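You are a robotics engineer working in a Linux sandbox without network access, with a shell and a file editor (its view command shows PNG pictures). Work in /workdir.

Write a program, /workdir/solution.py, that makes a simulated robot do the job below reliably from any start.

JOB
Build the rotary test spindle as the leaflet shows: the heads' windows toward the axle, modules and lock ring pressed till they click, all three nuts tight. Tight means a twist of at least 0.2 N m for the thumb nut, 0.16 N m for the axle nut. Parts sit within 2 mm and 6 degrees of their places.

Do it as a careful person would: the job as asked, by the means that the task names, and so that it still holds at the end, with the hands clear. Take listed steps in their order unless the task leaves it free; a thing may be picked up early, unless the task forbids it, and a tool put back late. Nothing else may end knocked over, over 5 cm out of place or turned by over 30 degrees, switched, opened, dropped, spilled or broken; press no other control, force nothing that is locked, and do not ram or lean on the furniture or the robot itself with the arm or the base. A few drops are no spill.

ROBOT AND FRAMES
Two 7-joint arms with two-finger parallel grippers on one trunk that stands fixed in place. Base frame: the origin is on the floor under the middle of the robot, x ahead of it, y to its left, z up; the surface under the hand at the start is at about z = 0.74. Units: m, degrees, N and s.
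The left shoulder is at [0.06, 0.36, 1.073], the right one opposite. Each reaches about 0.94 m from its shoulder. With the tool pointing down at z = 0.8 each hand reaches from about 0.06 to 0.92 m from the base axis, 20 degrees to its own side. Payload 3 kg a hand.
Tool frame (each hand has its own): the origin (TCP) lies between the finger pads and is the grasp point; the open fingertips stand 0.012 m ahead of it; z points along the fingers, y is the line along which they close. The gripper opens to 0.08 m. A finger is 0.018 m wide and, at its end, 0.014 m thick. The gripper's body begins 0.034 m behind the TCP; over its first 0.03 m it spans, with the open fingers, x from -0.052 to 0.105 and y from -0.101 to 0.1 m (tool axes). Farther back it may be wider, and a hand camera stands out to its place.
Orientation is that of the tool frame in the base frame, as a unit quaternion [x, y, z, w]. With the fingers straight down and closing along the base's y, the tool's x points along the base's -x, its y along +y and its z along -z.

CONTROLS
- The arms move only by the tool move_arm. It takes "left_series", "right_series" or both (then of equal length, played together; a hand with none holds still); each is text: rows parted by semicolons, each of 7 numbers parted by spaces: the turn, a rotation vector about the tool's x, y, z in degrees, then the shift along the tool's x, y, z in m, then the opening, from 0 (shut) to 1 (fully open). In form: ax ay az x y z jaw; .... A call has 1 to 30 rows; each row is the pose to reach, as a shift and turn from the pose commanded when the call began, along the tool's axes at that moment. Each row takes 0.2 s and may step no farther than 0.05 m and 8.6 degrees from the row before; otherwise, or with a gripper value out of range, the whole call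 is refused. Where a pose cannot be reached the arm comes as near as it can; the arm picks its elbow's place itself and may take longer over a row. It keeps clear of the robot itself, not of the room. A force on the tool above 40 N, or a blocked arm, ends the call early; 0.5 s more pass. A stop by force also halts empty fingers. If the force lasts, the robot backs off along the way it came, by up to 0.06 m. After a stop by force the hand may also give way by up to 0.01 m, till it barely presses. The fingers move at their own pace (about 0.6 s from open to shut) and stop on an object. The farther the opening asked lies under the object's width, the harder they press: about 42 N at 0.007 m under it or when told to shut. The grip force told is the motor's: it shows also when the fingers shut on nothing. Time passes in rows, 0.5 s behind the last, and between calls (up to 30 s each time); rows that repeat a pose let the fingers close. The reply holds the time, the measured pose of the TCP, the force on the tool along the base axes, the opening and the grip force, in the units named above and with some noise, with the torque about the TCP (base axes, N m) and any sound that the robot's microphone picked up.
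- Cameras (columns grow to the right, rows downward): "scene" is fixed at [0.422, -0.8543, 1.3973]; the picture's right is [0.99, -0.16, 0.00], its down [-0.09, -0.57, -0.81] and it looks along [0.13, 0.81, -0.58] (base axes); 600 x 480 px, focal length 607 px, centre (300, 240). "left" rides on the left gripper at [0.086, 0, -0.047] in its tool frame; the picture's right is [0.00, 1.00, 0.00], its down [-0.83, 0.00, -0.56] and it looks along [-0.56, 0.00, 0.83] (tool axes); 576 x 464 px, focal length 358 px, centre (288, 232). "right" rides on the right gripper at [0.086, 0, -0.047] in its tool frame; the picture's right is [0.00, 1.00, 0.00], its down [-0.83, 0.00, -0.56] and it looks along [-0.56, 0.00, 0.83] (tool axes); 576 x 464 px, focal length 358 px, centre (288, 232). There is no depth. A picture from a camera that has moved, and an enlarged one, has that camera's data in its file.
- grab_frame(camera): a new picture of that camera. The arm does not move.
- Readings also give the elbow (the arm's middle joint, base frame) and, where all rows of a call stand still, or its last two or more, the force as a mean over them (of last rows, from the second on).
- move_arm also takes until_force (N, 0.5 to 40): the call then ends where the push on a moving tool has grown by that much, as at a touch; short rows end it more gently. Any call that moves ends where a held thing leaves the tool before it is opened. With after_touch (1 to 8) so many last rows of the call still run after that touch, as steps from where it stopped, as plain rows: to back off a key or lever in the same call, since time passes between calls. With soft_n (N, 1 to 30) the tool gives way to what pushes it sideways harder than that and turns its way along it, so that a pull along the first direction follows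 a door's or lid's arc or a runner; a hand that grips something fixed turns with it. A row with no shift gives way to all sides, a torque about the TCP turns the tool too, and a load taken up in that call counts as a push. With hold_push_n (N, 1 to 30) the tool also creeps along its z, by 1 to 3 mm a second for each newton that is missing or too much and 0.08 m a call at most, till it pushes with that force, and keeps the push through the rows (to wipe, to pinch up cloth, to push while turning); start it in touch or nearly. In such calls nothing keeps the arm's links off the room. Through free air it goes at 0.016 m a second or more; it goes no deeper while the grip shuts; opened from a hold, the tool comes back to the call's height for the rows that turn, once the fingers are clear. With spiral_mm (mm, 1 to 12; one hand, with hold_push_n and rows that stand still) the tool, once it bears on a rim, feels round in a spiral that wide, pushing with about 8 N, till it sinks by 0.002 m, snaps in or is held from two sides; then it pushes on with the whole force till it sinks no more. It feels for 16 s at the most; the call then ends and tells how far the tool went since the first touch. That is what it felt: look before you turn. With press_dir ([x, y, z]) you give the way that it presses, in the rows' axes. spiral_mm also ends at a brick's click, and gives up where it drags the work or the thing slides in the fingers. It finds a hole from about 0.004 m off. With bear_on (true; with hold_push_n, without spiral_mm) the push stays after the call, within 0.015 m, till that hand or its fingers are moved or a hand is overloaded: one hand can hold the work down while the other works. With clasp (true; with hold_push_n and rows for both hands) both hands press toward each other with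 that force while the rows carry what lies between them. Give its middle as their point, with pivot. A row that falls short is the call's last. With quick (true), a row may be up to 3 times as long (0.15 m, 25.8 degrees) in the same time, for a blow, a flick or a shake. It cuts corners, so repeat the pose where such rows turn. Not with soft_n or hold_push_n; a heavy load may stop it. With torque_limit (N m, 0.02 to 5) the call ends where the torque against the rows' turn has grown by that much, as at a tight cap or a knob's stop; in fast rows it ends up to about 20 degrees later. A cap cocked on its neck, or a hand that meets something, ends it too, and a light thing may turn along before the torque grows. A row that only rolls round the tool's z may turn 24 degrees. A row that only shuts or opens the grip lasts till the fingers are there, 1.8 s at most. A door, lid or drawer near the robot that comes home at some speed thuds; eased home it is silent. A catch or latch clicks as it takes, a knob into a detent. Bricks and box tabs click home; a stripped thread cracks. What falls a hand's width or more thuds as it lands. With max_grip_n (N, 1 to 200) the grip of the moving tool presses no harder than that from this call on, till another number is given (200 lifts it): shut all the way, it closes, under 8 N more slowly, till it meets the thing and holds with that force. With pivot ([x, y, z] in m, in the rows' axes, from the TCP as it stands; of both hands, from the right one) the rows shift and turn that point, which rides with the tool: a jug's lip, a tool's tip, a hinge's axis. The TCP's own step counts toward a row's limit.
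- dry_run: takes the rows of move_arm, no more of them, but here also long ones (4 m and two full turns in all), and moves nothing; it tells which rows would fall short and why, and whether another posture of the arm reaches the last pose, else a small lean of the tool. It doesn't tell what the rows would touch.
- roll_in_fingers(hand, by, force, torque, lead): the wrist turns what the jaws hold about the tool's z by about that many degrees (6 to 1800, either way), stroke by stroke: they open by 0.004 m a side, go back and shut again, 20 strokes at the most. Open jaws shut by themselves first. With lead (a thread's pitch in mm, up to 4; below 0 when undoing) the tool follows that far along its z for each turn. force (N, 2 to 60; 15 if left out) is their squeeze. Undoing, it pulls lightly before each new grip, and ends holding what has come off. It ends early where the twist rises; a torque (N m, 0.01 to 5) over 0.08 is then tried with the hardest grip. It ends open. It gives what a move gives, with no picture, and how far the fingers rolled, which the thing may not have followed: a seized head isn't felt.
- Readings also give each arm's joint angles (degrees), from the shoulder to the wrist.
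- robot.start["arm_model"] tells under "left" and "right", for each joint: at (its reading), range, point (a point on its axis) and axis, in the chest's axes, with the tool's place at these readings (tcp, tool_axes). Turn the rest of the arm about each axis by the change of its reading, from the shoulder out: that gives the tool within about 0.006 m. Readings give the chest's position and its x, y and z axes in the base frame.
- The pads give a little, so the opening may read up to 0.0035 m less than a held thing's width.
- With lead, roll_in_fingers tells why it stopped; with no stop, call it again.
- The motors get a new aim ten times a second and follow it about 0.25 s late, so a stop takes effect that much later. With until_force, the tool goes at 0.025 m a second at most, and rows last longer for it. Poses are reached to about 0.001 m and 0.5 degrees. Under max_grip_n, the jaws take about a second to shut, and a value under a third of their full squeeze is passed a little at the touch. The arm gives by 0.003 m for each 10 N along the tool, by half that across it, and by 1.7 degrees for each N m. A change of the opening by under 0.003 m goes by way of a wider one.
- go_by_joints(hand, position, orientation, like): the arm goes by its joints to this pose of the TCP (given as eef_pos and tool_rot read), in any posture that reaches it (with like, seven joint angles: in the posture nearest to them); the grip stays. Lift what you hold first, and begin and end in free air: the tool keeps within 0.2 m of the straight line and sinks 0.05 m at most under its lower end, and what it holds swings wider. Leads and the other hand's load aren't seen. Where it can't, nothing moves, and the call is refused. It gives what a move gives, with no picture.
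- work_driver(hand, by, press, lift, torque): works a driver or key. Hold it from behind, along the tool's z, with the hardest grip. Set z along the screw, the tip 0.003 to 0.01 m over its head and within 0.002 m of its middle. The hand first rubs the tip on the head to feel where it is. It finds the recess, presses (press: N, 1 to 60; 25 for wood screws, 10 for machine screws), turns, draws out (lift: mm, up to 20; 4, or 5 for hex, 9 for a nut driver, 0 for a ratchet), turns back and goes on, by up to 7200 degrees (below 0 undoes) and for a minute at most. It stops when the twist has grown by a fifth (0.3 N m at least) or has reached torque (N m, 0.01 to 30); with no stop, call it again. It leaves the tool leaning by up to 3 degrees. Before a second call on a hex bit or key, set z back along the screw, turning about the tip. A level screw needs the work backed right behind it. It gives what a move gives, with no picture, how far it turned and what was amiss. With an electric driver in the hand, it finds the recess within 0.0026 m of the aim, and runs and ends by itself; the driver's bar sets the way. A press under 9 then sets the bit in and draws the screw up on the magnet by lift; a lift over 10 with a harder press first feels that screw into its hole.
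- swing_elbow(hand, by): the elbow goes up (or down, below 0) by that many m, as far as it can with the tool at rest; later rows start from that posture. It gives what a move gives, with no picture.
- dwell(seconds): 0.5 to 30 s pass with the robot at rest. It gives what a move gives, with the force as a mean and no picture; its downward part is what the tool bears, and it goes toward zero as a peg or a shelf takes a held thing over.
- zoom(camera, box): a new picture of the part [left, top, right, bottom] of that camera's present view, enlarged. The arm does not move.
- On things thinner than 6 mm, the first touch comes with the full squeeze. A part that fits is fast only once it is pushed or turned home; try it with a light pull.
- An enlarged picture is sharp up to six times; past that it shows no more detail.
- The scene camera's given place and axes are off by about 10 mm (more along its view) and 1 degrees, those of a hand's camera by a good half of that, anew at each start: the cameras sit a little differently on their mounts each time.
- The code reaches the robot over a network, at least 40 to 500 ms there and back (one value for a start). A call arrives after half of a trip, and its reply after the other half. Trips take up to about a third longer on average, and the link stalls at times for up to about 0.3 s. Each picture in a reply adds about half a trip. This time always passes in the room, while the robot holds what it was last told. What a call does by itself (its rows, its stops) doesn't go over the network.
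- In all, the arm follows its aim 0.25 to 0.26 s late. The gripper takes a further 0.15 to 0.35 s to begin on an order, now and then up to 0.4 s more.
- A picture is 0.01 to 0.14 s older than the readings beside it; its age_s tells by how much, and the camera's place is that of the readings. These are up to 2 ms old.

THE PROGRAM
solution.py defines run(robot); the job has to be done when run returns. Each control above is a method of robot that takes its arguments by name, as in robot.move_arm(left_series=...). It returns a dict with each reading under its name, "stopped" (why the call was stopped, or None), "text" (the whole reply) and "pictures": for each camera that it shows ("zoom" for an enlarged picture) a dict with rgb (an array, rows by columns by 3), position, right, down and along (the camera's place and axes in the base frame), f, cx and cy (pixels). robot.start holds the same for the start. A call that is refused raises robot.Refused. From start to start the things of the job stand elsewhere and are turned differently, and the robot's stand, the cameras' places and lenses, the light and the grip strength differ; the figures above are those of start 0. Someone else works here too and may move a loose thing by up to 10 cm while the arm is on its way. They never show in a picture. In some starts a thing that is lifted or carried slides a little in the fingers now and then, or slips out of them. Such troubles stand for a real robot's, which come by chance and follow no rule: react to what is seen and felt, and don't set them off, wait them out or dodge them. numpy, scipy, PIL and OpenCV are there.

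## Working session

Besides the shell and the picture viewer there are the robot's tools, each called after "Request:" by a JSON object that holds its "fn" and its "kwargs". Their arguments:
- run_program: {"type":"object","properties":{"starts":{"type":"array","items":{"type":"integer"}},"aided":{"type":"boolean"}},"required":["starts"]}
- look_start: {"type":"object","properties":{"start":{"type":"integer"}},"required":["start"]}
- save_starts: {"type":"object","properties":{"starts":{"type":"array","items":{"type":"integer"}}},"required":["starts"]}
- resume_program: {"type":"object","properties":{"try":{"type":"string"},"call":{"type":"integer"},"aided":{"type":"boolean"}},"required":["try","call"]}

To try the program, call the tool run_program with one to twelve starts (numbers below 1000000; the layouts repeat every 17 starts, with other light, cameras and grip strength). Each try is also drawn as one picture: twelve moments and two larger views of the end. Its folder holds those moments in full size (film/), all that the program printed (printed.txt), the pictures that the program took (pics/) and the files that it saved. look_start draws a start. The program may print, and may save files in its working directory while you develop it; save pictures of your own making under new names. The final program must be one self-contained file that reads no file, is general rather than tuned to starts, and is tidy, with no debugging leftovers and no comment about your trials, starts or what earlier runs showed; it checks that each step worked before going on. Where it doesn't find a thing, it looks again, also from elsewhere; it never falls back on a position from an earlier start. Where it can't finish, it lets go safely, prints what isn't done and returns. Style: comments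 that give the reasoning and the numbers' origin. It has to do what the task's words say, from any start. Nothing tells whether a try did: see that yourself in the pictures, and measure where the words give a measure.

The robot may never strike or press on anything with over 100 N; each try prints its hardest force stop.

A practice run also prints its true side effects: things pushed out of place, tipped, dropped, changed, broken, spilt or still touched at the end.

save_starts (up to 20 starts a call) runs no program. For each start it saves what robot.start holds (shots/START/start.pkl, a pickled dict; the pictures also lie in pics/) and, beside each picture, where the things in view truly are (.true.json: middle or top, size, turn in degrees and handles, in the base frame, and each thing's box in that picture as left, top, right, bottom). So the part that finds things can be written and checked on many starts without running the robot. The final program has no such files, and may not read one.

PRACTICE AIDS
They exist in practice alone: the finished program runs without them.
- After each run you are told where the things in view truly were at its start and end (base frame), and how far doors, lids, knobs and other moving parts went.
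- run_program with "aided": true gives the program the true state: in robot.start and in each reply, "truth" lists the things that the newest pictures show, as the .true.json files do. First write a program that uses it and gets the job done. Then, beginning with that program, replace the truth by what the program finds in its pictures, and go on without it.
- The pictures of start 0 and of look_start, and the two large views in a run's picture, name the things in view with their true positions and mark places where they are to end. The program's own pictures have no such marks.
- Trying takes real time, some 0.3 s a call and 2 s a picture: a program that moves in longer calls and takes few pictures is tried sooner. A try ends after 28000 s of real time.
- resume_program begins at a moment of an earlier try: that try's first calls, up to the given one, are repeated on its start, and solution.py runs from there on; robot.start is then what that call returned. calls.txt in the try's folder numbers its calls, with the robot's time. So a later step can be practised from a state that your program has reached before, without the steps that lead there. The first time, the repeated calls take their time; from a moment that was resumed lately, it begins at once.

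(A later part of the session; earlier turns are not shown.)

```bash
cd /workdir; cat src/e_see.py src/c_parts.py
```

```text
# ------------------------------------------------------------------------- finding things

def search_all_over(view, shape, z, yaws, cell=4 * MM):
    """The best score and pose of a large flat thing anywhere in the nearer part of a picture."""
    middle = view.on_plane(view.size * (0.5, 0.4), z)
    return sweep(view, shape, [flat(middle, yaw) for yaw in yaws], 0.34, cell)


def calibrate(views, plate, mount, reaches, rise=20):
    """The camera's mount on the tool and the plate's pose, from views of the plate and the open fingers.

    `rise` is how many mm the plate's height may be off.
    """
    known = inverse(CAMERA) @ mount
    change = np.r_[known[:3, 3] / MM, turn_of(known), np.zeros(6)]
    spread = [8] * 3 + [1] * 3 + [20, 20, rise, 0.01, 0.01, 5]
    # The fingers are too near to be found before the mount is roughly known.
    finger_views = [] if mount is CAMERA else views
    for reach in reaches:
        on_plate = [Match(view.mounted(mount), PLATE, plate @ nudge(change[6:]), reach) for view in views]
        on_fingers = [Match(view, FINGERTIPS, view.tool, reach) for view in finger_views]

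        def misses(trial):
            camera, there = CAMERA @ nudge(trial[:6]), plate @ nudge(trial[6:])
            return np.concatenate([match.misses(there, match.view.tool @ camera) for match in on_plate]
                                  + [match.misses(frame(), camera) for match in on_fingers])

        change = robust_step(misses, change, reach / 3, spread)
        mount = CAMERA @ nudge(change[:6])
    for view in views:
        view.mounted(mount)
    plate = plate @ nudge(change[6:])
    return mount, flat(plate[:3, 3], yaw_of(plate))


def colour_patches(view, colour):
    """A mask of one of the colours by which parts are first noticed; the bounds leave room for a colour cast."""
    red, green, blue = np.moveaxis(view.smooth + 4, -1, 0)
    small = cv2.resize(green, None, fx=0.25, fy=0.25, interpolation=cv2.INTER_AREA).clip(0, 255).astype(np.uint8)
    around = cv2.resize(cv2.medianBlur(small, 31), tuple(view.size)).astype(float)
    return {"blue": blue > 1.45 * red + 8,
            "red": red > 1.9 * green + 10,
            "yellow": (green > 1.2 * blue + 6) & (red > 1.2 * blue + 6),
            "dark": green < 0.75 * around,
            "light": (green > 1.2 * around) | (green < 0.5 * around)}[colour]


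def patch_places(view, mask, z, kind):
    """Where on the plane at z the mask has patches that could belong to a part of this kind."""
    closed = cv2.morphologyEx(mask.astype(np.uint8), cv2.MORPH_CLOSE, np.ones((5, 5), np.uint8))
    closed = cv2.morphologyEx(closed * (1 - view.explained), cv2.MORPH_OPEN, np.ones((5, 5), np.uint8))
    _, _, stats, middles = cv2.connectedComponentsWithStats(closed)
    places = view.on_plane(middles[1:], z)
    areas = stats[1:, cv2.CC_STAT_AREA] * (apply(inverse(view.camera), places)[:, 2] / view.f) ** 2
    shares = areas / (np.pi * min(kind.shape.radius, 0.025) ** 2)
    return view.unhidden(places[(shares > 0.06) & (shares < 6)])


def distinct(places):
    """The places, without those that one close look shares with an earlier one."""
    kept = []
    for place in places:
        if all(length(place - other) > 0.03 for other in kept):
            kept.append(place)
    return kept


class Part:
    def __init__(self, kind, pose):
        self.kind, self.pose = kind, pose

    @property
    def middle(self):
        return apply(self.pose, UP * self.kind.height / 2)

    def solids(self):
        return self.kind.shape.solids(self.pose)

    def agreement(self, views):
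        return agreement(views, self.kind.shape, self.pose)

    def locate(self, view, radius, any_heading):
        """Corrects its place and heading from a close picture; tells whether it is there."""
        shape, has_heading = self.kind.shape, self.kind.period or tilt_of(self.pose) > 1
        turns = range(0, 360 if has_heading and any_heading else 1, 10)
        _, pose = sweep(view, shape, [turned(self.pose, UP * turn, self.middle) for turn in turns], radius, 0.5 * MM)
        self.pose = max((fit([view], shape, start, (5, 3, 2), SLIDING if has_heading else SLIDING[:5] + (FIXED,))
                         for start in (pose, self.pose)), key=lambda fitted: evidence([view], shape, fitted))
        return self.agreement([view]) > 0.6


class Bench:
    """What is known to stand on the bench."""

    LYING = 0.014       # a fallen part's middle is within 0.02 m of this height over the bench

    def __init__(self, plate):
        self.plate = plate
        self.trays, self.leaflet = [], None
        self.loose = []
        self.built = {}     # the part on each finished step's seat

    @property
    def z(self):
        return self.plate[2, 3] - PLATE_THICK

    @property
    def undone(self):
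        return [step for step in STEPS if step not in self.built]

    def floor_at(self, place):
        """The height of what a part at this place stands on."""
        for slab, pose in [(PLATE_SLAB, self.plate)] + [(TRAY_SLAB, tray) for tray in self.trays]:
            if slab.distance(apply(inverse(pose), [[*place[:2], pose[2, 3] + slab.high - MM]]))[0] < 0:
                return pose[2, 3] + slab.high
        return self.z

    def standing(self, place, yaw=0.0):
        return flat((*place[:2], self.floor_at(place)), yaw)

    def lying(self, kind, place, attitude):
        """The pose of a part that is turned like `attitude` and touches the floor, with its middle over the place."""
        pose = shifted(attitude, place - Part(kind, attitude).middle)
        return shifted(pose, UP * (self.floor_at(place) - apply(pose, kind.corners)[:, 2].min()))

    def stands(self, pose):
        return tilt_of(pose) < 4 and abs(pose[2, 3] - self.floor_at(pose[:3, 3])) < 1.5 * MM

    def over_seat(self, step, pose):
        return tilt_of(pose) < 4 and length((pose - self.plate @ step.seat)[:2, 3]) < 3 * MM

    def leaflet_solids(self):
        return [] if self.leaflet is None else [(LEAFLET_STAND, self.leaflet @ STAND_ON_LEAFLET)]

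    def fixtures(self):
        trays = [(prism, tray) for tray in self.trays for prism in TRAY.prisms + [TRAY_SLAB]]
        return [(PLATE_SLAB, self.plate)] + trays + self.leaflet_solids()

    def follow_plate(self, views, start=None):
        """The plate is loose and shifts a little under the work; what is built on it goes along."""
        start = self.plate if start is None else start
        views = [view.behind([solid for part in self.built.values() for solid in part.solids()]) for view in views]
        fits = [fit(views, PLATE, start, reaches, (3, 3, FIXED, FIXED, FIXED, 2))
                for reaches in ((8, 5, 3, 2), (30, 20, 12, 8, 5, 3, 2))]
        plate = max(fits, key=lambda pose: evidence(views, PLATE, pose))
        seen = agreement(views, PLATE, plate) > 0.6
        note("plate", (plate - self.plate)[:2, 3] * 1e3, plate[:2, 3] * 1e3, yaw_of(plate), agreement(views, PLATE, plate))
        if seen:
            for part in self.built.values():
                part.pose = plate @ inverse(self.plate) @ part.pose
            self.plate = plate
        return seen

    def find_trays(self, views):
        self.trays = []
        found = [search_all_over(view, TRAY, self.z, range(0, 180, 4)) for view in views]
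        for score, pose in sorted(found, key=lambda pair: -pair[0]):
            if score > 0.4 and all(length(pose[:3, 3] - tray[:3, 3]) > 0.2 for tray in self.trays):
                self.trays.append(fit(views, TRAY_OUTLINE, pose, (8, 5, 3, 2)))

    def find_leaflet(self, views):
        found = [search_all_over(view, LEAFLET_FOOT, self.z, np.arange(yaw - 7, yaw + 8, 1.5))
                 for view in views for yaw in range(-30, 31, 15)]
        found = sorted(found, key=lambda pair: -pair[0])[:8]
        best = max((fit(views, LEAFLET, pose, (20, 12, 8, 5, 3, 2)) for _, pose in found),
                   key=lambda pose: agreement(views, LEAFLET, pose, 2 * MM))
        self.leaflet = best if agreement(views, LEAFLET, best, 2 * MM) > 0.5 else None

    def hints(self, view, kind, everywhere):
        """Places worth trying for a kind of part, and how far round them: patches of its colour, or a whole grid."""
        if not everywhere:
            return patch_places(view, colour_patches(view, kind.colour), self.z + 0.7 * kind.height, kind), 0.016
        grid = with_z(np.mgrid[0.27:1:0.08, -0.68:0.7:0.08].reshape(2, -1).T, self.z)
        return view.unhidden(grid[view.shows(view.project(grid))]), 0.04

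    def candidates(self, views, kinds, everywhere):
        """Parts that the pictures may show, with how well each agrees with all of them; best first."""
        found = []
        for view, kind in itertools.product(views, kinds):
            places, radius = self.hints(view, kind, everywhere)
            for place in places:
                poses = [self.standing(place, yaw) for yaw in np.arange(0, kind.period or 1, 12)]
                score, pose = sweep(view, kind.shape, poses, radius, kind.shape.radius / 20)
                if score > 0.3:
                    found.append((score, kind, pose, view))
        parts = []
        for _, kind, pose, view in sorted(found, key=lambda entry: -entry[0]):
            if sum(part.kind is kind and length(part.pose[:3, 3] - pose[:3, 3]) < 0.005 for _, part in parts) < 2:
                pose = fit([view], kind.shape, self.standing(pose[:3, 3], yaw_of(pose)), (3, 2))
                pose = fit(views, kind.shape, pose, (3, 2))
                parts.append((agreement(views, kind.shape, pose, doubt=60), Part(kind, pose)))
        return sorted(parts, key=lambda pair: -pair[0])

    def find_parts(self, views, wanted):
        """Takes the best candidates for the wanted kinds (a list with repeats); gives the kinds that are missing."""
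        self.loose, wanted = [], list(wanted)
        # In a shadow or against a neighbour a part makes no patch of its own; hence the second, slower round.
        for everywhere, least in ((False, 0.4), (True, 0.5)):
            for score, part in self.candidates(views, [kind for kind in KINDS if kind in wanted], everywhere):
                if part.kind in wanted and score > least and clearance(part.middle[None], self.solids()) > 0:
                    wanted.remove(part.kind)
                    self.loose.append(part)
        return wanted

    def find_all(self, views):
        """Finds the trays, the leaflet and the parts that are not built in yet; gives the kinds that are missing."""
        self.find_trays(views)
        self.find_leaflet(views)
        for view in views:
            view.hiding += self.leaflet_solids()
        missing = self.find_parts(views, [step.kind for step in self.undone])
        note("missing", [kind.name for kind in missing])
        return missing

    def odd_places(self, views, first_views, kind):
        """Places where more than one picture shows something that no known part accounts for, the likeliest first.

        That is where the bench has changed since the first pictures, or has a patch of this kind's colour; best both.
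        """
        places, weights = [], []
        for view, first in zip(views, first_views):
            view.explain(self.known_solids())
            coloured = colour_patches(view, kind.colour)
            changed, vacated = view.changes(first, self.z)
            for mask, weight in ((changed & coloured, 3), (changed & ~vacated, 2), (coloured, 1)):
                found = list(patch_places(view, mask, self.z + self.LYING, kind))
                places, weights = places + found, weights + [weight] * len(found)
        places = np.reshape(places, (-1, 3))
        groups = [near for near in length(places[:, None] - places[None]) < 0.018 if near.sum() > 1]
        return [places[near].mean(axis=0) for near in sorted(groups, key=lambda near: -(near @ weights))]

    def recognise(self, views, kind, place):
        """The part of this kind near the place, however it lies, or None. It takes pictures from several sides."""
        shape, solids = kind.shape, self.solids()
        for view in views:
            view.explain(self.known_solids())
        views = [view.behind(self.solids_near(place) + [(PLATE_SLAB, shifted(self.plate, -UP * MM))]) for view in views]

        def gap(pose):
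            """A part must rest on something, and not within it."""
            return abs(clearance(apply(pose, kind.points), solids))

        def promise(pose):
            return evidence(views, shape, pose, 1.5 * MM)

        def merit(pose):
            """Of poses that fit about as well, the more upright is the likelier."""
            return evidence(views, shape, pose) + 20 * pose[2, 2] - 30 * max(gap(pose) / MM - 1.5, 0)

        def refined(pose):
            return fit(views, shape, pose, (10, 7, 5, 3, 2), (10, 10, 10, 15, 15, 15), frame(Part(kind, pose).middle))

        poses = []
        for view, tilt, yaws in itertools.product(views, kind.tilts, np.arange(0, 360, 12).reshape(3, -1)):
            starts = [self.lying(kind, place, turned(frame(turn=tilt), UP * yaw)) for yaw in yaws]
            _, pose = sweep(view, shape, starts, 0.04, max(shape.radius / 25, 0.7 * MM))
            # One picture leaves open how far along the line of sight it is, should it lie on something.
            sight = view.camera[:3, 3] - Part(kind, pose).middle
            along = [shifted(pose, sight / sight[2] * rise * MM) for rise in range(-16, 41, 4)]
            poses.append(max(along, key=promise))
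        poses = [refined(pose) for pose in sorted(poses, key=promise)[-40:]]
        # Its outline may fit as well with another side up; the markings decide.
        middle = frame(UP * kind.height / 2)
        turns = Rotation.create_group("O" if kind.period else "D2").as_rotvec(degrees=True)
        pose = max((refined(pose @ middle @ frame(turn=turn) @ inverse(middle))
                    for pose in sorted(poses, key=merit)[-3:] for turn in turns), key=merit)
        if self.stands(pose):
            pose = fit(views, shape, self.standing(pose[:3, 3], yaw_of(pose)))
        elif not kind.period:       # a round part's y is laid level, for the fingers to close along
            pose = pose @ flat((0, 0, 0), np.degrees(np.arctan2(pose[2, 1], pose[2, 0])))
        part = Part(kind, pose)
        note("recognised", kind.name, part.middle * 1e3, tilt_of(pose), yaw_of(pose), part.agreement(views))
        return part if gap(pose) < 4 * MM and agreement(views, shape, pose, doubt=40) > 0.56 else None

    def seat_of(self, step, views):
        """Where a step's part belongs. A head belongs in its bracket, which has some play on the dowel."""
        seat = self.plate @ step.seat
        for bracket in self.built.values():
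            if step.kind is HEAD and bracket.kind is BRACKET and apart(bracket.pose, seat) < BRACKET.radius:
                others = self.known_solids(without=bracket)
                seen = fit([view.behind(others) for view in views], BRACKET.shape, bracket.pose, (6, 4, 3, 2),
                           (1, 1, FIXED, FIXED, FIXED, 3))
                seat = seen @ inverse(bracket.pose) @ seat
        return seat

    def at_seat(self, step, views):
        """The step's part, if the pictures show it on its seat or on the way down to it."""
        shape, seat = step.kind.shape, self.seat_of(step, views)
        views = [view.behind(self.solids_near(seat[:3, 3])) for view in views]
        spread = (0.3, 0.3, 3, FIXED, FIXED, 3 if step.kind.period else FIXED)
        poses = [fit(views, shape, shifted(seat, UP * height), (5, 3, 2), spread)
                 for height in np.arange(0, step.depth + 2 * MM, 2 * MM)]
        part = Part(step.kind, max(poses, key=lambda pose: evidence(views, shape, pose)))
        note("built", (part.pose - seat)[:3, 3] * 1e3, part.agreement(views))
        return part if part.agreement(views) > 0.5 and length((part.pose - seat)[:2, 3]) < 2 * MM else None

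    def known_solids(self, without=None):
        """The parts, and what is fixed on the plate."""
        parts = [part for part in [*self.loose, *self.built.values()] if part is not without]
        return PLATE.solids(self.plate) + [solid for part in parts for solid in part.solids()]

    def solids_near(self, place):
        return [(prism, pose) for prism, pose in self.known_solids()
                if length(apply(pose, prism.middle) - place) < prism.radius + 0.07]

    def solids(self, without=None):
        return self.known_solids(without) + self.fixtures() + [(BENCH_TOP, flat((0, 0, self.z)))]

    def free_spots(self, kind, near):
        """Places on the bare bench that both arms reach easily, the roomiest and nearest first."""
        spots = [np.array([x, y, self.z]) for x in np.arange(0.42, 0.58, 0.025) for y in np.arange(-0.24, 0.25, 0.03)]
        solids = self.known_solids() + self.fixtures()
        rooms = [clearance(spot + UP * [[2 * MM], [8 * MM]], solids, kind.radius + 0.05) for spot in spots]
        ranked = sorted(zip(spots, rooms), key=lambda pair: 0.05 * length((pair[0] - near)[:2]) - pair[1])
        return [spot for spot, room in ranked if room > kind.radius + 0.008]

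    def near_leaflet(self, points):
        return clearance(points, self.leaflet_solids()) < 0.011


# ------------------------------------------------------------------------- the kit
# All sizes are in mm, measured on the parts in enlarged pictures. A part's frame has its origin in
# the middle of its foot. The plate's lies at the axle's foot, with x toward the sockets.

BLUE_INSIDE = (0.7, 0, -0.7)
BRASS_INSIDE = (-0.5, -0.3, 0.8)
RED_INSIDE = (-0.8, 0.4, 0.4)
GREEN_INSIDE = (0.5, -0.8, 0.3)
PINK_INSIDE = (-1.0, 1.0, 0)


def body(outline, low, high, change, hole=None, bevel=0.0):
    return silhouette(outline, low, high, change, hole, bevel), Prism(outline, low, high, hole)


def shape_of(bodies, markings=(), unseen=()):
    """`unseen` are prisms whose outline is too faint to be used, such as those that mirror the bench."""
    return Shape([edges for edges, _ in bodies] + list(markings), [prism for _, prism in bodies] + list(unseen))


BENCH_HEIGHT = 0.74     # as the task gives it; it is felt more exactly in each run
PLATE_THICK = 16 * MM
STUD, DOWEL, POCKET = 80, 65, 45        # from the axle, to either side
SOCKET, LEVEL_RING = (50, 66), (-48, -66)
STUD_TOP, AXLE_TOP = 21.5, 60

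PLATE = shape_of(
    [body(circle(28.8, *LEVEL_RING, 40), 0.1, 2.1, DARK_INSIDE, circle(22.8, *LEVEL_RING, 40))]
    + [body(rectangle(18.7, 38.7, SOCKET[0], side * SOCKET[1]), -0.1, 6.8, DARK_INSIDE) for side in SIDES],
    [marking(rectangle(139.6, 199.6), -0.8, LIGHT_INSIDE)] * 2,
    [Prism(circle(16), 0, 21.5), Prism(circle(10), 21.5, 49), Prism(circle(6), 49, AXLE_TOP)]
    + [Prism(circle(6, 0, side * STUD), 0, STUD_TOP) for side in SIDES]
    + [Prism(circle(4, 0, side * DOWEL), 0, 8.5) for side in SIDES])
PLATE_SLAB = Prism(rectangle(140, 200), -16, 0)

BENCH_TOP = Prism(rectangle(3000, 3000), -100, 0)

TRAY = Shape([marking(rectangle(210, 270), 6, PINK_INSIDE)],
             [Prism(rectangle(4, 270, side * 103, 0), 0, 8) for side in SIDES]
             + [Prism(rectangle(210, 4, 0, side * 133), 0, 8) for side in SIDES])
TRAY_OUTLINE = shape_of([body(rectangle(210, 270), 0, 8, PINK_INSIDE, bevel=1)])
TRAY_SLAB = Prism(rectangle(210, 270), 0, 4)

# The leaflet leans back on a wedge; its frame lies in the middle of its foot, x toward its back.
LEAFLET_FACE = frame((0, 0, 4 * MM), (0, -62, 0))
LEAFLET = Shape([moved(marking(rectangle(330, 424, 165), 0, LIGHT_INSIDE), LEAFLET_FACE)], [])
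LEAFLET_FOOT = Shape([moved(marking(rectangle(70, 424, 35), 0, LIGHT_INSIDE)[samples], LEAFLET_FACE)
                      for samples in [slice(0, 42, 2)] + [slice(14, 28)] * 2], [])
LEAFLET_STAND = Prism(np.array([[-3, 0], [195, 0], [195, 310], [160, 310]]), -213, 213)
STAND_ON_LEAFLET = frame(turn=(90, 0, 0))


class Kind:
    """A kind of part: how it looks and where it is held.

    colour: the kind of patch by which it is first noticed; period: after how many degrees it looks
    the same, 0 if round; widths: across y and, if it can be held that way too, across x;
    tips: the fingertips' height over its foot; along: where on its x it is held.
    """

    def __init__(self, name, colour, period, widths, tips, shape, along=0):
        self.name, self.colour, self.period, self.shape = name, colour, period, shape
        self.widths, self.tips, self.along = np.array(widths) * MM, tips * MM, along * MM
        self.corners = np.concatenate([prism.corners for prism in shape.prisms])
        self.height = self.corners[:, 2].max()
        self.radius = length(self.corners[:, :2]).max()
        self.points = np.concatenate([self.corners, shape.edges[::2, POINT]])
        # After a fall it may lie on any face or lean on something; these are rotation vectors from upright.
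        axes = np.array([(0, 1, 0), (1, 0, 0), (0, -1, 0), (-1, 0, 0)][:4 if period else 1])
        angles = (30, 60, 90) if period else (10, 25, 43, 65, 90, 103, 130, 160)
        self.tilts = [(0, 0, 0), (0, 180, 0)] + [axis * angle for axis in axes for angle in angles]


# The bracket's and the head's x point away from the axle: pocket and window are at negative x.
BRACKET_HOLES = (circle(6.7, 19.5, 0, 20), circle(4.6, 4.5, 0, 14))
BRACKET = Kind("head bracket", "blue", 360, [24, 63], 2, shape_of(
    [body(rectangle(63.2, 24.1), 0, 11.5, BLUE_INSIDE, bevel=0.3)],
    [marking(hole, z, DARK_INSIDE, face) for hole in BRACKET_HOLES for z, face in ((11.5, UP), (0, -UP))]
    + [marking(rectangle(23, 15.2, -15.5), 13.8, DARK_INSIDE)[np.r_[:14, 28:42]],     # the pocket's long sides
       rim(rectangle(27.6, 19.6, -15.5), 13.8, BLUE_INSIDE)],
    [Prism(rectangle(27.6, 19.6, -15.5), 11.5, 14)]), along=13)
HEAD = Kind("read head", "dark", 360, [12.4, 20.5], 4, shape_of(
    [body(rectangle(20.5, 12.4), 0, 10, DARK_INSIDE, bevel=0.4)],
    [marking(rectangle(8.9, 8.3, -3.95), 10.1, LIGHT_INSIDE), marking(rectangle(5.9, 5.6, -3.95), 10.1, ANY),
     marking(rectangle(7.6, 6.3, 5.55, -2.5), 10.1, LIGHT_INSIDE)]))
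MODULE = Kind("interface module", "dark", 180, [12, 32], 15, shape_of(
    [body(rectangle(32, 12), 0, 32, DARK_INSIDE, bevel=0.5)],
    [marking(circle(3.9, corners=24), 32.2, GREEN_INSIDE)]
    + [moved(marking(rectangle(24, 11.2, 0, 20.8), 6.1, LIGHT_INSIDE), flat((0, 0, 0), yaw) @ frame(turn=(90, 0, 0)))
       for yaw in (0, 180)]))
THUMB_NUT = Kind("thumb nut", "yellow", 0, [25], 6, shape_of(
    [body(circle(25.4), 3.6, 13.6, BRASS_INSIDE, bevel=0.6)],
    [marking(circle(6.4, corners=16), 13.3, DARK_INSIDE), marking(circle(6.4, corners=16), 0.3, DARK_INSIDE, -UP),
     marking(circle(13.6, corners=30), 0, ANY, -UP)], [Prism(circle(14), 0, 3.6)]))
LEVEL = Kind("bubble level", "yellow", 0, [22], 5, shape_of(
    [body(circle(22.1), 0, 12, DARK_INSIDE, bevel=0.6)],
    [marking(circle(17.6), 12, LIGHT_INSIDE), marking(circle(17.6, corners=30), 12, BRASS_INSIDE)]))
BEARING = Kind("ball bearing", "light", 0, [26], 1.5, shape_of(
    [], [marking(circle(22.1), 8, DARK_INSIDE), marking(circle(14.8), 8, LIGHT_INSIDE),
         marking(circle(25.9, corners=30), 7.6, LIGHT_INSIDE)], [Prism(circle(26), 0, 8)]))
SPACER = Kind("bearing spacer", "yellow", 0, [16], 2.5, shape_of(
    [body(circle(16), 0, 12, BRASS_INSIDE, bevel=0.5)], [marking(circle(11, corners=16), 11.7, DARK_INSIDE)]))
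HUB = Kind("spindle hub", "light", 0, [34.5], 17, shape_of(
    [body(circle(48), 0, 3.2, LIGHT_INSIDE, bevel=0.4), body(circle(34.6), 3.2, 34, ANY, bevel=0.4)],
    [marking(circle(20.9), 34, DARK_INSIDE), marking(circle(34.2), 33.9, LIGHT_INSIDE)]))
DISC = Kind("code disc", "dark", 0, [50], 3, shape_of(
    [body(circle(50.2), 1.3, 11.4, DARK_INSIDE, circle(36.5), 0.5)],
    [marking(circle(108), 1.2, ANY), moved(marking(circle(108), 0, ANY), frame(turn=(180, 0, 0)))],
    [Prism(circle(108), 0, 1.5, circle(36.5))]))
LOCK_RING = Kind("lock ring", "red", 0, [48], 2, shape_of(
    [body(circle(48.2), 0, 11.1, RED_INSIDE, circle(35), 0.8)]))
AXLE_NUT = Kind("axle nut", "dark", 0, [30], 8, shape_of(
    [body(circle(30.1), 6.5, 18.5, DARK_INSIDE, bevel=0.6)],
    [marking(circle(6.6, corners=20), z, DARK_INSIDE, face) for z, face in ((18.1, UP), (0.4, -UP))],
    [Prism(circle(16), 0, 6.5)]))
KINDS = (DISC, HUB, LOCK_RING, BRACKET, LEVEL, BEARING, THUMB_NUT, SPACER, MODULE, AXLE_NUT, HEAD)


class Step:
    """One part of the leaflet, and its seat on the plate.

    entry: the height over the plate at which its foot first meets its guide (stud, pocket, socket, axle);
    caught: how far over its seat it may still be when it has got into that guide, which for a nut is
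    where the thread begins and for a module where its latch does; torque: a nut's twist in N m.
    """

    def __init__(self, kind, place, yaw=0, entry=AXLE_TOP, caught=1.2, clicks=False, torque=0.0):
        self.kind, self.seat = kind, flat(np.array(place) * MM, yaw)
        self.depth, self.caught = (entry - place[2]) * MM, caught * MM
        self.clicks, self.torque = clicks, torque


# The leaflet's order. The bracket's hole for the stud lies 19.5 mm from its middle. The heights add
# up from the axle's shoulder at 22 mm and the parts' sizes.
STEPS = ([Step(BRACKET, (0, side * (STUD - 19.5), 0), side * 90, STUD_TOP) for side in SIDES]
         + [Step(THUMB_NUT, (0, side * STUD, 12), 0, STUD_TOP, 7.4, torque=0.2) for side in SIDES]
         + [Step(HEAD, (0, side * POCKET, 11.6), side * 90, 14.4, 0.9) for side in SIDES]
         + [Step(LEVEL, (*LEVEL_RING, 0), 0, 3, 0.8)]
         + [Step(MODULE, (SOCKET[0], side * SOCKET[1], 0), 90, 8, 6.3, clicks=True) for side in SIDES]
         + [Step(BEARING, (0, 0, 22)), Step(SPACER, (0, 0, 30)), Step(BEARING, (0, 0, 42)),
            Step(HUB, (0, 0, 20)), Step(DISC, (0, 0, 24)), Step(LOCK_RING, (0, 0, 36.3), caught=2.5, clicks=True),
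            Step(AXLE_NUT, (0, 0, 50), caught=7.6, torque=0.16)])
```

```bash
cd /workdir; cat src/h_hand.py src/g_work.py
```

```text
# ------------------------------------------------------------------------- handling one part

class Handling:
    """One arm's dealings with one part, from taking it up to letting it go."""

    HOVER = 0.035       # over a part's guide: room for a look at the plate, and for a part that has slid down
    STROKE = 135        # a nut is turned between this wrist angle and its opposite
    PITCH = 1 * MM      # of the M6 threads

    def __init__(self, place, step, plan):
        self.place, self.bench, self.step, self.plan = place, place.bench, step, plan
        self.arm, self.part, self.kind = plan.arm, plan.part, step.kind
        self.held = None            # the part's pose in the tool frame, while it is in the fingers
        self.first_sight = 0.0      # how well it showed there
        self.fast = False           # whether its latch has clicked or its nut is tight

    def trouble(self, what):
        return Trouble(f"the {self.kind.name} {what}")

    def look_at_part(self, margin):
        return self.arm.look(self.part.middle, self.kind.shape.radius + margin)

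    # ---- taking it up

    def above_part(self, room):
        """The pose for gripping, drawn back upward (square to the closing line) till the fingertips have this room."""
        tool = self.part.pose @ self.plan.grip.tool
        away = UP - tool[2, 1] * tool[:3, 1]
        top = apply(self.part.pose, self.kind.corners)[:, 2].max()
        return shifted(tool, away / away[2] * (top + room - apply(tool, finger_points(self.arm.opening))[:, 2].min()))

    def sight(self, view, radius, any_heading=False):
        before = self.part.pose  # DEV
        found = self.part.locate(view, radius, any_heading)
        note("seen", self.kind.name, self.part.agreement([view]), (self.part.pose - before)[:3, 3] * 1e3, self.part.pose[:3, 3] * 1e3, yaw_of(self.part.pose))
        keep("seen", view, self.part)
        if not found:
            raise self.trouble("is not where it was")

    def take(self):
        arm, part = self.arm, self.part
        self.place.give_way_to(arm)
        arm.opening = min(OPEN, self.plan.grip.span + 0.03)
        self.place.travel(arm, self.above_part(0.06))
        self.sight(arm.look(), 0.02, any_heading=True)
        self.plan = best_plan(self.bench, [arm], part, self.step)
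        if not self.plan:
            raise self.trouble("is out of reach")
        arm.opening = self.plan.take.opening
        self.place.travel(arm, self.above_part(0.01))
        self.sight(self.look_at_part(0.01), 0.004)
        tool = part.pose @ self.plan.grip.tool
        if length(turn_of(inverse(tool) @ arm.pose)) > 10:
            raise self.trouble("has been turned")
        for _ in range(3):
            if apart(arm.pose, tool) > 1.3 * MM:
                arm.feel(tool, 4, step=2 * MM)
        if apart(arm.pose, tool) > 2.5 * MM:
            raise self.trouble("could not be got between the fingers")
        arm.set_fingers(0)
        # The pads give, so the opening reads up to 3.5 mm too little.
        if not -4 * MM < arm.width - self.plan.grip.hold.width < 2 * MM:
            raise self.trouble("is not in the fingers as meant")
        self.bench.loose.remove(part)
        self.held = self.plan.grip.held

    def measure_hold(self):
        """Finds just how it sits in the fingers; tells whether that could be seen."""
        view, grip, before = self.look_at_part(0.006), self.plan.grip, self.part.pose
        # The fingers have centred and squared it, and it still stands on the floor: only its place along them is open.
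        axes = flat((*(view.tool @ self.held)[:2, 3], before[2, 3]), yaw_of(view.tool))
        pose = shifted(axes, axes[:3, 0] * (axes[:3, 0] @ (before - axes)[:3, 3])) @ flat((0, 0, 0), -grip.hold.yaw)
        self.part.pose = fit([view], self.kind.shape, pose, (10, 6, 4, 3), (1, 0.3, FIXED, FIXED, FIXED, FIXED), axes)
        self.held, self.first_sight = inverse(view.tool) @ self.part.pose, self.part.agreement([view])
        note("held", self.held[:3, 3] * 1e3, self.first_sight, "width", self.arm.width * 1e3, self.arm.side, "lean", grip.lean)
        keep("shut", view, self.part)
        return self.first_sight > 0.45

    def comes_loose(self, by=0.01):
        """Pulls lightly upward; tells whether the part came along."""
        before = self.arm.pose
        return not self.arm.feel(shifted(self.arm.aim.pose, UP * by), 5) and self.height(before) > 1.6 * MM

    def carry(self, tool):
        self.place.travel(self.arm, tool, apply(self.held, self.kind.points))
        self.check_grip()

    def check_grip(self):
        self.part.pose = self.arm.pose @ self.held
        if self.arm.width < 4 * MM:
            self.held = None
            raise self.trouble("has slipped out of the fingers")

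    def sits_true(self):
        """Whether it still sits in the fingers well enough for fitting. A slide straight down is allowed for."""
        view = self.look_at_part(0.008)
        shape, before = self.kind.shape, view.tool @ self.held
        spare = self.kind.height - self.kind.tips - self.plan.grip.rise - 4 * MM
        poses = [fit([view], shape, shifted(before, -UP * slide), (8, 5, 3), (FIXED, FIXED, 2, FIXED, FIXED, FIXED))
                 for slide in np.arange(0, max(spare, MM), MM)]
        self.part.pose = max(poses, key=lambda pose: evidence([view], shape, pose))
        if apart(self.part.pose, before) > 0.6 * MM:
            self.held = inverse(view.tool) @ self.part.pose
        note("carried", (self.part.pose - before)[2, 3] * 1e3, self.part.agreement([view]) / self.first_sight, self.arm.width * 1e3)
        keep("carried", view, self.part)
        return self.part.agreement([view]) > 0.68 * self.first_sight

    # ---- letting it go

    def let_go(self, opening):
        self.arm.relax()
        self.arm.set_fingers(opening)
        self.held = None
        self.arm.move(shifted(self.arm.aim.pose, UP * 0.05))

    def resting_places(self):
        """Stances for setting it down on the bare bench and how it would then lie, the best first."""
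        arm, grip, kind = self.arm, self.plan.grip, self.kind
        for spot in self.bench.free_spots(kind, arm.pose[:3, 3]):
            options = []
            for yaw in range(0, 360, 30):
                put, settled = (self.bench.lying(kind, spot, pointing_down(spot, yaw, lean) @ grip.held)
                                for lean in (grip.put_lean, grip.lean - grip.tilt))
                stance = Stance(self.bench, arm, self.part, grip, shifted(put @ inverse(grip.held), UP * 0.004))
                if stance.cost < np.inf and not arm.mishaps_near(stance.tool):
                    options.append((stance, settled))
            yield from sorted(options, key=lambda option: option[0].cost)

    def set_aside(self):
        """Sets it down where it can be taken anew, if possible so that the next grip leads straight on."""
        best = (np.inf, None, None)
        for stance, settled in itertools.islice(self.resting_places(), 20):
            then = best_plan(self.bench, self.place.arms, Part(self.kind, settled), self.step)
            best = min(best, (then.cost if then else 1000, stance, settled), key=lambda option: option[0])
            if then and (then.put or self.plan.grip.tilt and abs(then.grip.tilt) < abs(self.plan.grip.tilt)):
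                break
        _, stance, settled = best
        if not stance:
            raise self.trouble("has no room on the bench")
        note("STAGE", settled[:3, 3], self.plan.grip.lean, self.plan.grip.tilt)
        self.carry(shifted(stance.tool, UP * 0.04))
        self.arm.feel(shifted(stance.tool, -UP * 0.012), step=2 * MM)
        self.check_grip()
        self.part.pose = settled
        self.bench.loose.append(self.part)
        self.let_go(stance.opening)

    # ---- fitting it

    def line_up(self, at_seat):
        """Brings it over its seat, unless it is there already; gives the tool's pose for when it is home."""
        arm, bench, step = self.arm, self.bench, self.step
        yaw = yaw_of((arm.pose if at_seat else self.plan.put.tool) @ self.held) - yaw_of(bench.plate @ step.seat)
        if self.kind.period:
            yaw -= wrap(yaw, self.kind.period)
        if not at_seat:
            if step.torque:
                yaw += self.STROKE - arm.wrist_turn(self.plan.put.tool)
            home = bench.plate @ step.seat @ flat((0, 0, 0), yaw) @ inverse(self.held)
            self.carry(shifted(home, UP * (step.depth + self.HOVER)))
            if not self.sits_true():
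                return None
        view = arm.look()
        view.hiding += self.part.solids()
        keep("over", view, self.part)
        if not bench.follow_plate([view]):
            raise Trouble("the base plate is not where it was")
        home = bench.seat_of(step, [view]) @ flat((0, 0, 0), yaw) @ inverse(self.held)
        if not at_seat and arm.feel(shifted(home, UP * (step.depth + 3 * MM)), step=5 * MM):
            raise self.trouble("met something over its seat")
        return home

    @property
    def clicked(self):
        return self.step.clicks and self.arm.clicks > 0

    def height(self, home):
        return self.arm.pose[2, 3] - home[2, 3]

    def insert(self, home):
        """Lowers it into its guide. Where it lands on a rim, it is rubbed round in widening circles till it drops."""
        arm, lowest = self.arm, home[2, 3] - 3 * MM
        arm.feel(at_height(home, lowest), step=2 * MM)
        note("landed", (arm.pose - home)[:3, 3] * 1e3, arm.force)
        # The arm may stand a millimetre off its aim; the circles make up for that.
        middle = (arm.aim.pose + 0.7 * (home - arm.unloaded))[:2, 3]
        radii = [0.6, 0.9, 0.5, 1.3, 1.0, 1.7, 2.2]
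        tries = 0
        while self.height(home) > self.step.caught and not self.clicked:
            if tries == len(radii):
                raise self.trouble("did not find its guide")
            before = self.height(home)
            arm.rub(middle, radii[tries] * MM)
            note("rubbed", radii[tries], (arm.pose - home)[:3, 3] * 1e3, arm.force)
            self.check_grip()
            tries += 1
            if self.height(home) < before - 2 * MM:     # it is through one rim, and may come on another
                middle, tries = middle + (arm.GIVE * arm.force)[:2], 0
                if arm.force[2] < 2:
                    arm.feel(at_height(arm.aim.pose, lowest), step=2 * MM)
                    note("landed", (arm.pose - home)[:3, 3] * 1e3, arm.force)

    def press(self, home):
        """Presses it home; one with a latch harder each time, but no more once it has clicked."""
        arm = self.arm
        for force in (6, 16, 24, 30) if self.step.clicks else (6,):
            if not self.clicked:
                arm.push(force, [arm.aim.pose] * 6)
                note("pressed", (arm.pose - home)[:3, 3] * 1e3, arm.force)
        if self.step.clicks and not self.clicked:
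            # One that has latched at an earlier attempt clicks no more, but it is down and stands a pull.
            down = self.height(home) < MM
            arm.relax()
            if not down or self.comes_loose(4 * MM):
                raise self.trouble("did not click")

    def stroke(self, home, start, end, pace, torque):
        """Grips the nut anew with the wrist at `start` and turns it on; tells whether the twist rose to the torque."""
        arm = self.arm
        place = (*(arm.aim.pose[:2, 3] + (arm.GIVE * arm.force)[:2] / 2), home[2, 3] + self.PITCH * (start - end) / 360)
        arm.set_fingers(self.plan.grip.span + 0.01)
        arm.move(pointing_down(place, yaw_of(arm.aim.pose)))
        arm.send(arm.rolled(start, 23))
        arm.aim.correct(arm.pose)
        arm.set_fingers(0)
        self.check_grip()
        reached = arm.send(arm.rolled(end, pace, self.PITCH), torque_limit=round(torque, 3))
        note("rolled", start - arm.wrist_turn(arm.pose), reached, torque, (arm.pose - home)[:3, 3] * 1e3, arm.force, arm.width * 1e3)
        return reached

    def start_thread(self):
        """Turns a nut on under a light push, till it stands a pull."""
        arm = self.arm
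        for _ in range(3):
            arm.push(3, arm.rolled(-self.STROKE, 15))
            if not self.comes_loose(4 * MM):
                note("started", True, np.zeros(3))
                return
            note("started", False, np.zeros(3))
            arm.push(3, arm.rolled(self.STROKE, 15))
        raise self.trouble("did not take the thread")

    def screw(self, home):
        """Runs a nut down its thread and tightens it."""
        arm, torque = self.arm, self.step.torque
        if self.height(home) > self.step.caught / 2:
            self.start_thread()
        arm.relax()
        # Each new grip is a quarter turn off the last, so that the fingers centre the nut both ways in turn.
        # The thread is about nine such strokes long.
        if not any(self.stroke(home, self.STROKE, -self.STROKE, 23, 0.6 * torque) for _ in range(16)):
            raise self.trouble("did not come to its seat")
        # It gets half as much again as is asked. Weak fingers slip before that, though each try
        # takes it a little farther; in the end no less than the asked twist must show.
        for share in [1.5] * 4 + [1.1] * 6 + [1.0] * 3:
            now = arm.wrist_turn(arm.aim.pose)
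            start = now + 90 if now + 90 < self.STROKE else now - 90
            if self.stroke(home, start, start - 90, 6, share * torque):
                return
        raise self.trouble("did not get tight")

    def build_in(self):
        """Takes the part and fits it; tells whether it did so, or only set it aside for a better grip."""
        arm, step = self.arm, self.step
        self.take()
        at_seat = self.bench.over_seat(step, self.part.pose)
        direct = self.plan.put and self.measure_hold()
        if not (direct and at_seat) and not self.comes_loose():
            raise self.trouble("is caught on something")
        home = self.line_up(at_seat) if direct else None
        if home is None:
            self.set_aside()
            return False
        checkpoint_over(self, home)
        arm.clicks = 0
        self.insert(home)
        if step.torque:
            self.screw(home)
        else:
            self.press(home)
        self.fast = True
        self.let_go(self.plan.put.opening)
        return True

    def back_off(self):
        """Frees the hand after a mishap: a part that is still held is set aside, unless it has got fast."""
        arm = self.arm
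        arm.relax()
        if self.held is not None and arm.opening == 0 and arm.width > 4 * MM:
            if self.comes_loose(0.045):
                self.set_aside()
                return
            arm.relax()
        self.held = None
        if arm.opening == 0:
            arm.set_fingers(arm.width + 0.006)
        arm.move(at_height(arm.aim.pose, max(arm.pose[2, 3], self.bench.z + 0.11)), step=0.02)


# ------------------------------------------------------------------------- getting about and looking round

class Workplace:
    """Both arms, and how they get to know the bench."""

    # Tool places from which a hand's camera covers its half of the bench, about 0.3 m above it.
    LOOKOUTS = ((0.40, 0.46, 1.03), (0.66, 0.44, 1.03), (0.66, 0.14, 1.03), (0.40, 0.15, 1.03), (0.54, 0.02, 1.05))

    def __init__(self, robot):
        self.arms = [Arm(robot, side) for side in ("left", "right")]
        self.bench = None
        self.offset = (0, 0)    # how far the lookouts are shifted outward and turned
        self.first_views = []
        self.searched = []      # places that have been looked at in vain for the part in hand

    def travel(self, arm, goal, load=NO_LOAD):
        way = free_way(self.bench, arm, goal, load) if self.bench else [at_height(arm.pose, goal[2, 3]), goal]
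        arm.move(*way, step=0.03 if len(load) else arm.STEP)

    def park(self, arm):
        if apart(arm.pose, arm.rest) > 0.02:
            self.travel(arm, arm.rest)
        if arm.twisted:
            arm.untwist()

    def give_way_to(self, arm):
        """Only one arm at a time is over the bench."""
        for other in self.arms:
            if other is not arm or other.twisted:
                self.park(other)

    def overviews(self, arm):
        """Pictures of this arm's half of the bench."""
        self.give_way_to(arm)
        arm.opening = OPEN
        shift, yaw = self.offset
        views = []
        for x, y, z in self.LOOKOUTS:
            self.travel(arm, pointing_down((x, (y + shift) * arm.sign, z), yaw * arm.sign, -12))
            views.append(arm.look())
            keep("survey", views[-1])
        return views

    def close_views(self, place):
        """Pictures of a place from up to three sides, taken at 0.2 m."""
        arm = max(self.arms, key=lambda arm: arm.sign * place[1] - 0.3 * length(arm.pose[:3, 3] - place))
        self.give_way_to(arm)
        arm.opening = OPEN
        views = {}
        for yaw, lean in itertools.product((-110, 0, 100, 50, -55), (-10, 15)):
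            tool = pointing_down(place, arm.bearing(place) + yaw * arm.sign, lean) @ frame(-apply(CAMERA, UP * 0.2))
            wanted = len(views) < 3 and yaw not in views
            if wanted and arm.reaches(tool) and not self.bench.near_leaflet(apply(tool, HAND_POINTS)):
                self.travel(arm, tool)
                views[yaw] = arm.look(place, 0.08)
                keep("close", views[yaw])
        return list(views.values())

    @staticmethod
    def find_plate(views, z):
        found = [search_all_over(view, PLATE, z, range(0, 360, 4)) for view in views]
        score, plate = max(found, key=lambda pair: pair[0])
        if score < 0.4:
            raise Trouble("the base plate was not found")
        return plate

    def feel_plate(self, arm, plate):
        """The plate's height, by a touch on its free corner."""
        spot = apply(plate, (-0.052, 0.07, TIPS))
        tool = min((pointing_down(spot, yaw_of(plate) + yaw) for yaw in (-45, 135)), key=arm.strain)
        arm.opening = 0.004
        arm.move(shifted(tool, UP * 0.1), shifted(tool, UP * 0.015))
        if not arm.feel(shifted(tool, -UP * 0.01), step=MM):
            raise Trouble("the base plate is not where it was seen")
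        z = arm.pose[2, 3] - TIPS
        arm.move(shifted(tool, UP * 0.12))
        return z

    def find_mount(self, arm, far, z):
        """Measures the arm's camera on the plate; z is the plate's height, if it has been felt yet."""
        plate = self.find_plate(far, z or BENCH_HEIGHT + PLATE_THICK)
        near = []
        facing = flat(plate[:3, 3], arm.bearing(plate[:3, 3]))
        for yaw, tilt in ((-90, 0), (-30, 20), (30, -20), (90, 0)):
            arm.move(facing @ frame(turn=(tilt, 0, 0)) @ pointing_down((-0.03, 0, 0.15), yaw))
            near.append(arm.look())
        mount, plate = calibrate(near, plate, CAMERA, (24, 16, 10, 6, 4))
        if min(agreement([view], PLATE, plate, MM) for view in near) < 0.5:
            raise Trouble("the views of the base plate don't agree")
        plate = at_height(plate, z or self.feel_plate(arm, plate))
        arm.mount, plate = calibrate(near + far, plate, mount, (16, 10, 6, 4, 3, 2, 2), rise=FIXED)
        note("cal", arm.side, plate[:3, 3] * 1e3, yaw_of(plate), (arm.mount - CAMERA)[:3, 3] * 1e3, np.array([agreement([view], PLATE, plate) for view in near]), agreement(near[:1], FINGERTIPS, near[0].tool))
        return plate

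    def first_survey(self, offset):
        """Measures both cameras and finds everything on the bench."""
        self.offset, self.first_views, plate = offset, [], None
        for arm in self.arms:
            far = self.overviews(arm)
            plate = self.find_mount(arm, far, None if plate is None else plate[2, 3])
            self.first_views += far
        self.bench = Bench(plate)
        self.bench.find_all(self.first_views)
        for view in self.first_views:
            view.explain([solid for part in self.bench.loose for solid in part.solids()])

    def survey_again(self, kind, last_seen):
        """Maps the bench anew, and searches for the parts of this kind that are no longer where they were."""
        bench = self.bench
        views = [view for arm in self.arms for view in self.overviews(arm)]
        if not (bench.follow_plate(views) or bench.follow_plate(views, self.find_plate(views, bench.plate[2, 3]))):
            raise Trouble("the base plate was not found")
        known = [part.pose for part in bench.loose if part.kind is kind]
        missing = bench.find_all(views).count(kind)
        # From afar a part that has fallen over may pass for upright, so none in a new place is trusted yet.
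        new = [part for part in bench.loose
               if part.kind is kind and all(apart(part.pose, pose) > 4 * MM for pose in known)]
        bench.loose = [part for part in bench.loose if part not in new]
        odd = bench.odd_places(views, self.first_views, kind)
        below = np.r_[last_seen[:2], bench.z + bench.LYING]
        self.search(kind, missing + len(new), distinct(odd[:1] + [part.middle for part in new] + [below] + odd))

    def search(self, kind, count, places):
        """Looks closely at the likeliest places for so many parts. Places tried in vain move down the list."""
        ranks = [rank + 3 * sum(length(place - other) < 0.02 for other in self.searched)
                 for rank, place in enumerate(places)]
        for index in np.argsort(ranks)[:6]:
            if not count:
                return
            views = self.close_views(places[index])
            part = views and self.bench.recognise(views, kind, places[index])
            if part:
                self.bench.loose.append(part)
                count -= 1
            else:
                self.searched.append(places[index])
```

```bash
cd /workdir; cat src/f_plan.py
```

```text
# ------------------------------------------------------------------------- choosing grips and ways

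# Leaning one way brings the box on the hand's back down to the bench, the other way the camera.
LEANS = (-48, 29)
ROUND_STEP = 10     # degrees between the headings that are tried on a round part
TIPPING = 14        # degrees from which even the slenderest part, the module, tips onto its foot


class Hold:
    """Two opposite faces by which a part can be held: its sides at some heading, or its foot and its top."""

    def __init__(self, kind, yaw, endwise=False):
        self.kind, self.yaw = kind, yaw
        crosswise = bool(kind.period) and yaw % 180 == 90
        self.lengthwise = bool(kind.period) and not crosswise and not endwise
        # The axes lie between the faces, with y across them; the fingertips go `depth` past their origin.
        if endwise:     # a last resort, which gets a fallen part out of a gap but can't stand it up
            self.axes = frame(UP * kind.height / 2, (90, 0, 0)) @ flat((0, 0, 0), yaw)
            self.width, self.depth, self.cost = kind.height, 4.5 * MM, 35
        else:
            self.axes = flat((kind.along * self.lengthwise, 0, (kind.tips + kind.height) / 2), yaw)
            self.width, self.depth = kind.widths[int(crosswise)], (kind.height - kind.tips) / 2
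            self.cost = crosswise * self.width / 0.01
        # A broad foot rights the part from farther; a good half of the angle at which it would topple is used.
        reach = np.abs(kind.corners @ self.axes[:3, 0])
        on_foot = np.arctan2(reach[kind.corners[:, 2] < MM].max(), kind.height / 2)
        on_foot, on_end = 0.55 * np.degrees([on_foot, np.arctan2(kind.height / 2, reach.max())])
        self.tipping = {0: max(TIPPING, on_foot), 90: min(TIPPING, on_end), 180: 180}

    def asides(self):
        """The places along the faces at which they can be held."""
        along, reach = self.axes[:3, 3] @ self.axes[:3, 0], self.kind.widths[-1] / 2 - 3 * MM
        return [aside for aside in np.array([0, 5, -5, 12, -12, 26, -26]) * MM
                if abs(aside) < 6 * MM or self.lengthwise and abs(along + aside) < reach]


class Grip:
    """A way to take a hold on a part as it lies, and what speaks against it.

    down: the way that gravity points, in the hold's axes; lean and cant: how far the tool leans about
    its closing line and across it; skew: how far it is turned off square; rise: how much shallower
    than usual it holds; aside: how far along the fingers' width from the usual place.
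    """

    def __init__(self, hold, down, lean, cant, skew, rise, aside):
        self.hold, self.cant, self.skew, self.rise, self.aside = hold, cant, skew, rise, aside
        self.lean = wrap(lean + np.degrees(np.arctan2(down[0], -down[2])))      # on the part
        self.overlap = (2 * hold.depth - rise + FINGER_WIDTH / 3 * abs(np.sin(np.radians(lean)))
                        - hold.width / 2 * abs(np.sin(np.radians(cant))))
        # The fingers have to pass the flange of what is upside down, and need more room if they come askew.
        across = max(hold.width, 2 * hold.kind.radius) if down[2] > 0.5 and not hold.kind.period else hold.width
        self.span = (across + FINGER_WIDTH * abs(np.sin(np.radians(skew)))) / np.cos(np.radians(skew))
        # It is set down as near to upright as the hand can lean, and tips the rest by itself.
        self.tilt = next(tilt for tilt in (0, 90, -90, np.copysign(180, self.lean))
                         if LEANS[0] - hold.tipping[abs(tilt)] < self.lean - tilt < LEANS[1] + hold.tipping[abs(tilt)])
        self.put_lean = min(max(self.lean - self.tilt, LEANS[0]), LEANS[1])
        self.cost = (hold.cost + np.hypot(lean, self.put_lean) / 11 + abs(self.lean - self.tilt - self.put_lean) / 6
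                     + 15 * (self.tilt / 90) ** 2 + 12 * abs(down[1]) + abs(skew) / 3.5 + abs(cant) / 1.5
                     + rise / (1.5 * MM) + (4 + abs(aside) / 0.01 if aside else 0))

    def on_part(self, skew, cant):
        return (self.hold.axes @ flat((0, 0, 0), skew) @ frame(turn=(cant, 0, 0))
                @ pointing_down((0, 0, 0), 0, self.lean) @ frame((-self.aside, 0, self.hold.depth - self.rise - TIPS)))

    def tool(self):
        """The tool's pose in the part's frame before the fingers shut."""
        return self.on_part(self.skew, self.cant)

    @property
    def held(self):
        """The part's pose in the tool frame once they have, and have turned it square."""
        return inverse(self.on_part(0, 0))

    def sets_down(self):
        """Whether the part meets the bench before the hand does."""
        tool = pointing_down((0, 0, 0), 0, self.put_lean)
        hand = apply(tool, np.concatenate([HAND_POINTS, FINGER_POINTS]))
        return apply(tool @ self.held, self.hold.kind.corners)[:, 2].min() < hand[:, 2].min() + 1.9 * MM


@functools.lru_cache(maxsize=6)
def grips_of(kind, gravity):
    """All grips on a part, the easiest first. `gravity` is its direction in the part's frame."""
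    holds = [Hold(kind, yaw) for yaw in range(0, 360, 90 if kind.period else ROUND_STEP)]
    leans = (0, 8, -8, 15, -15, 22, -22, LEANS[1], -30, -40, LEANS[0])
    grips = []
    for hold in holds + [Hold(kind, yaw, endwise=True) for yaw in (0, 180)]:
        down = np.array(gravity) @ hold.axes[:3, :3]
        if abs(down[1]) < 0.6:      # or the lower finger would have to get under the part
            skews = (0, 15, -15, 30, -30) if hold.lengthwise and gravity[2] < -0.95 else (0,)
            rises = np.arange(0, hold.depth + 3 * MM, 1.5 * MM)
            choices = itertools.product(leans, (0, 9, -9), skews, rises, hold.asides())
            grips += [Grip(hold, down, *choice) for choice in choices]
    return sorted((grip for grip in grips if grip.overlap > 2.8 * MM and grip.span < OPEN - 4 * MM),
                  key=lambda grip: grip.cost)


class Stance:
    """The hand at a part: its pose, how wide it may open there, and what speaks against it."""

    # The fingers' gap to the part and their room to all sides, from ample to tight.
    FITS = ((5 * MM, 4 * MM), (4 * MM, 1.5 * MM), (2 * MM, 0.5 * MM))

    def __init__(self, bench, arm, part, grip, tool):
        self.tool, self.cost = tool, np.inf
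        hand = apply(tool, HAND_POINTS)
        if not arm.reaches(tool) or bench.near_leaflet(hand):
            return
        solids = bench.solids(without=part)
        shut = apply(tool, finger_points(grip.hold.width))
        if clearance(shut, solids, MM) < 0.7 * MM or clearance(hand, solids, 2 * MM) < 2 * MM:
            return
        for rank, (gap, room) in enumerate(self.FITS):
            self.opening = grip.span + 2 * gap
            fingers = finger_points(self.opening)
            outward = (np.sign(fingers) * (1, 1, 0)) @ tool[:3, :3].T * (1, 1, 0)
            if clearance(apply(tool, fingers) + room * outward, solids, MM) > 0.7 * MM:
                self.cost = rank + arm.strain(tool) + 3 * arm.mishaps_near(tool)
                return


class Plan:
    """Which arm takes a part, by which grip, and how it stands there and at the seat.

    Without a stance at the seat, the part is only brought to where it is better to get at.
    """

    DETOUR = 10     # what speaks against that

    def __init__(self, part, arm, grip, take, put=None):
        self.part, self.arm, self.grip, self.take, self.put = part, arm, grip, take, put
        self.cost = grip.cost + take.cost + (put.cost if put else self.DETOUR)


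def best_plan(bench, arms, part, step):
    """The easiest way to bring a part to a step's seat or nearer to it, or None."""
    seat = bench.plate @ step.seat
    goals = [turned(seat, UP * yaw) for yaw in range(0, 360, part.kind.period or ROUND_STEP)]
    known_well = bench.stands(part.pose) or bench.over_seat(step, part.pose)
    best, puts = None, {}

    def put(arm, grip, tool):
        """A round part's grips differ only by a turn, so they share their stances at the seat."""
        key = (arm.side, (tool + 1e-7).round(4).tobytes())
        if key not in puts:
            puts[key] = Stance(bench, arm, part, grip, tool)
        return puts[key]

    for grip, arm in itertools.product(grips_of(part.kind, tuple(-part.pose[2, :3].round(3))), arms):
        # Only plain grips are true enough for fitting, and a nut must be held along its axis.
        plain = known_well and grip.cost < 4 and abs(grip.lean) < (1 if step.torque else 16)
        left = (best.cost if best else np.inf) - grip.cost - (0 if plain else Plan.DETOUR)
        if left <= 0 or not arm.reaches(tool := part.pose @ grip.tool) or arm.strain(tool) >= left:
            continue
        take = Stance(bench, arm, part, grip, tool)
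        if take.cost < left and grip.sets_down():
            ends = [put(arm, grip, goal @ grip.tool) for goal in goals if plain] + [None]
            plans = [Plan(part, arm, grip, take, end) for end in ends] + ([best] if best else [])
            best = min(plans, key=lambda plan: plan.cost)
    return best


NO_LOAD = np.zeros((0, 3))


def free_way(bench, arm, goal, load):
    """Poses by way of which the hand and its load (points in the tool frame) get to the goal, clear of everything."""
    points = np.concatenate([HAND_POINTS[::2], finger_points(arm.opening)[::3], finger_points(arm.width)[::3], load])
    # A part may have been put anywhere, so the way keeps above the tallest of them.
    solids = bench.solids() + [(BENCH_TOP, flat((0, 0, bench.z + HUB.height)))]
    start = arm.aim.pose

    def clear(poses):
        return all(clearance(apply(pose, points), solids, 11 * MM) > 9 * MM for pose in poses)

    # It goes only as high as needed; round the leaflet it draws back toward the robot.
    for back, height in itertools.product((0, 0.08, 0.16), bench.z + np.arange(0.06, 0.2, 0.01)):
        ends = [at_height(pose, max(pose[2, 3], height)) for pose in (start, goal)]
        vias = [shifted(pose, (-min(back, max(pose[0, 3] - 0.55, 0)), 0, 0)) for pose in ends] if back else []
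        way = ends[:1] + vias + ends[1:]
        if clear(way) and all(clear(arm.between(a, b, 0.015)) for a, b in zip(way, way[1:])):
            return way + [goal]
    raise Trouble("there is no free way")
```

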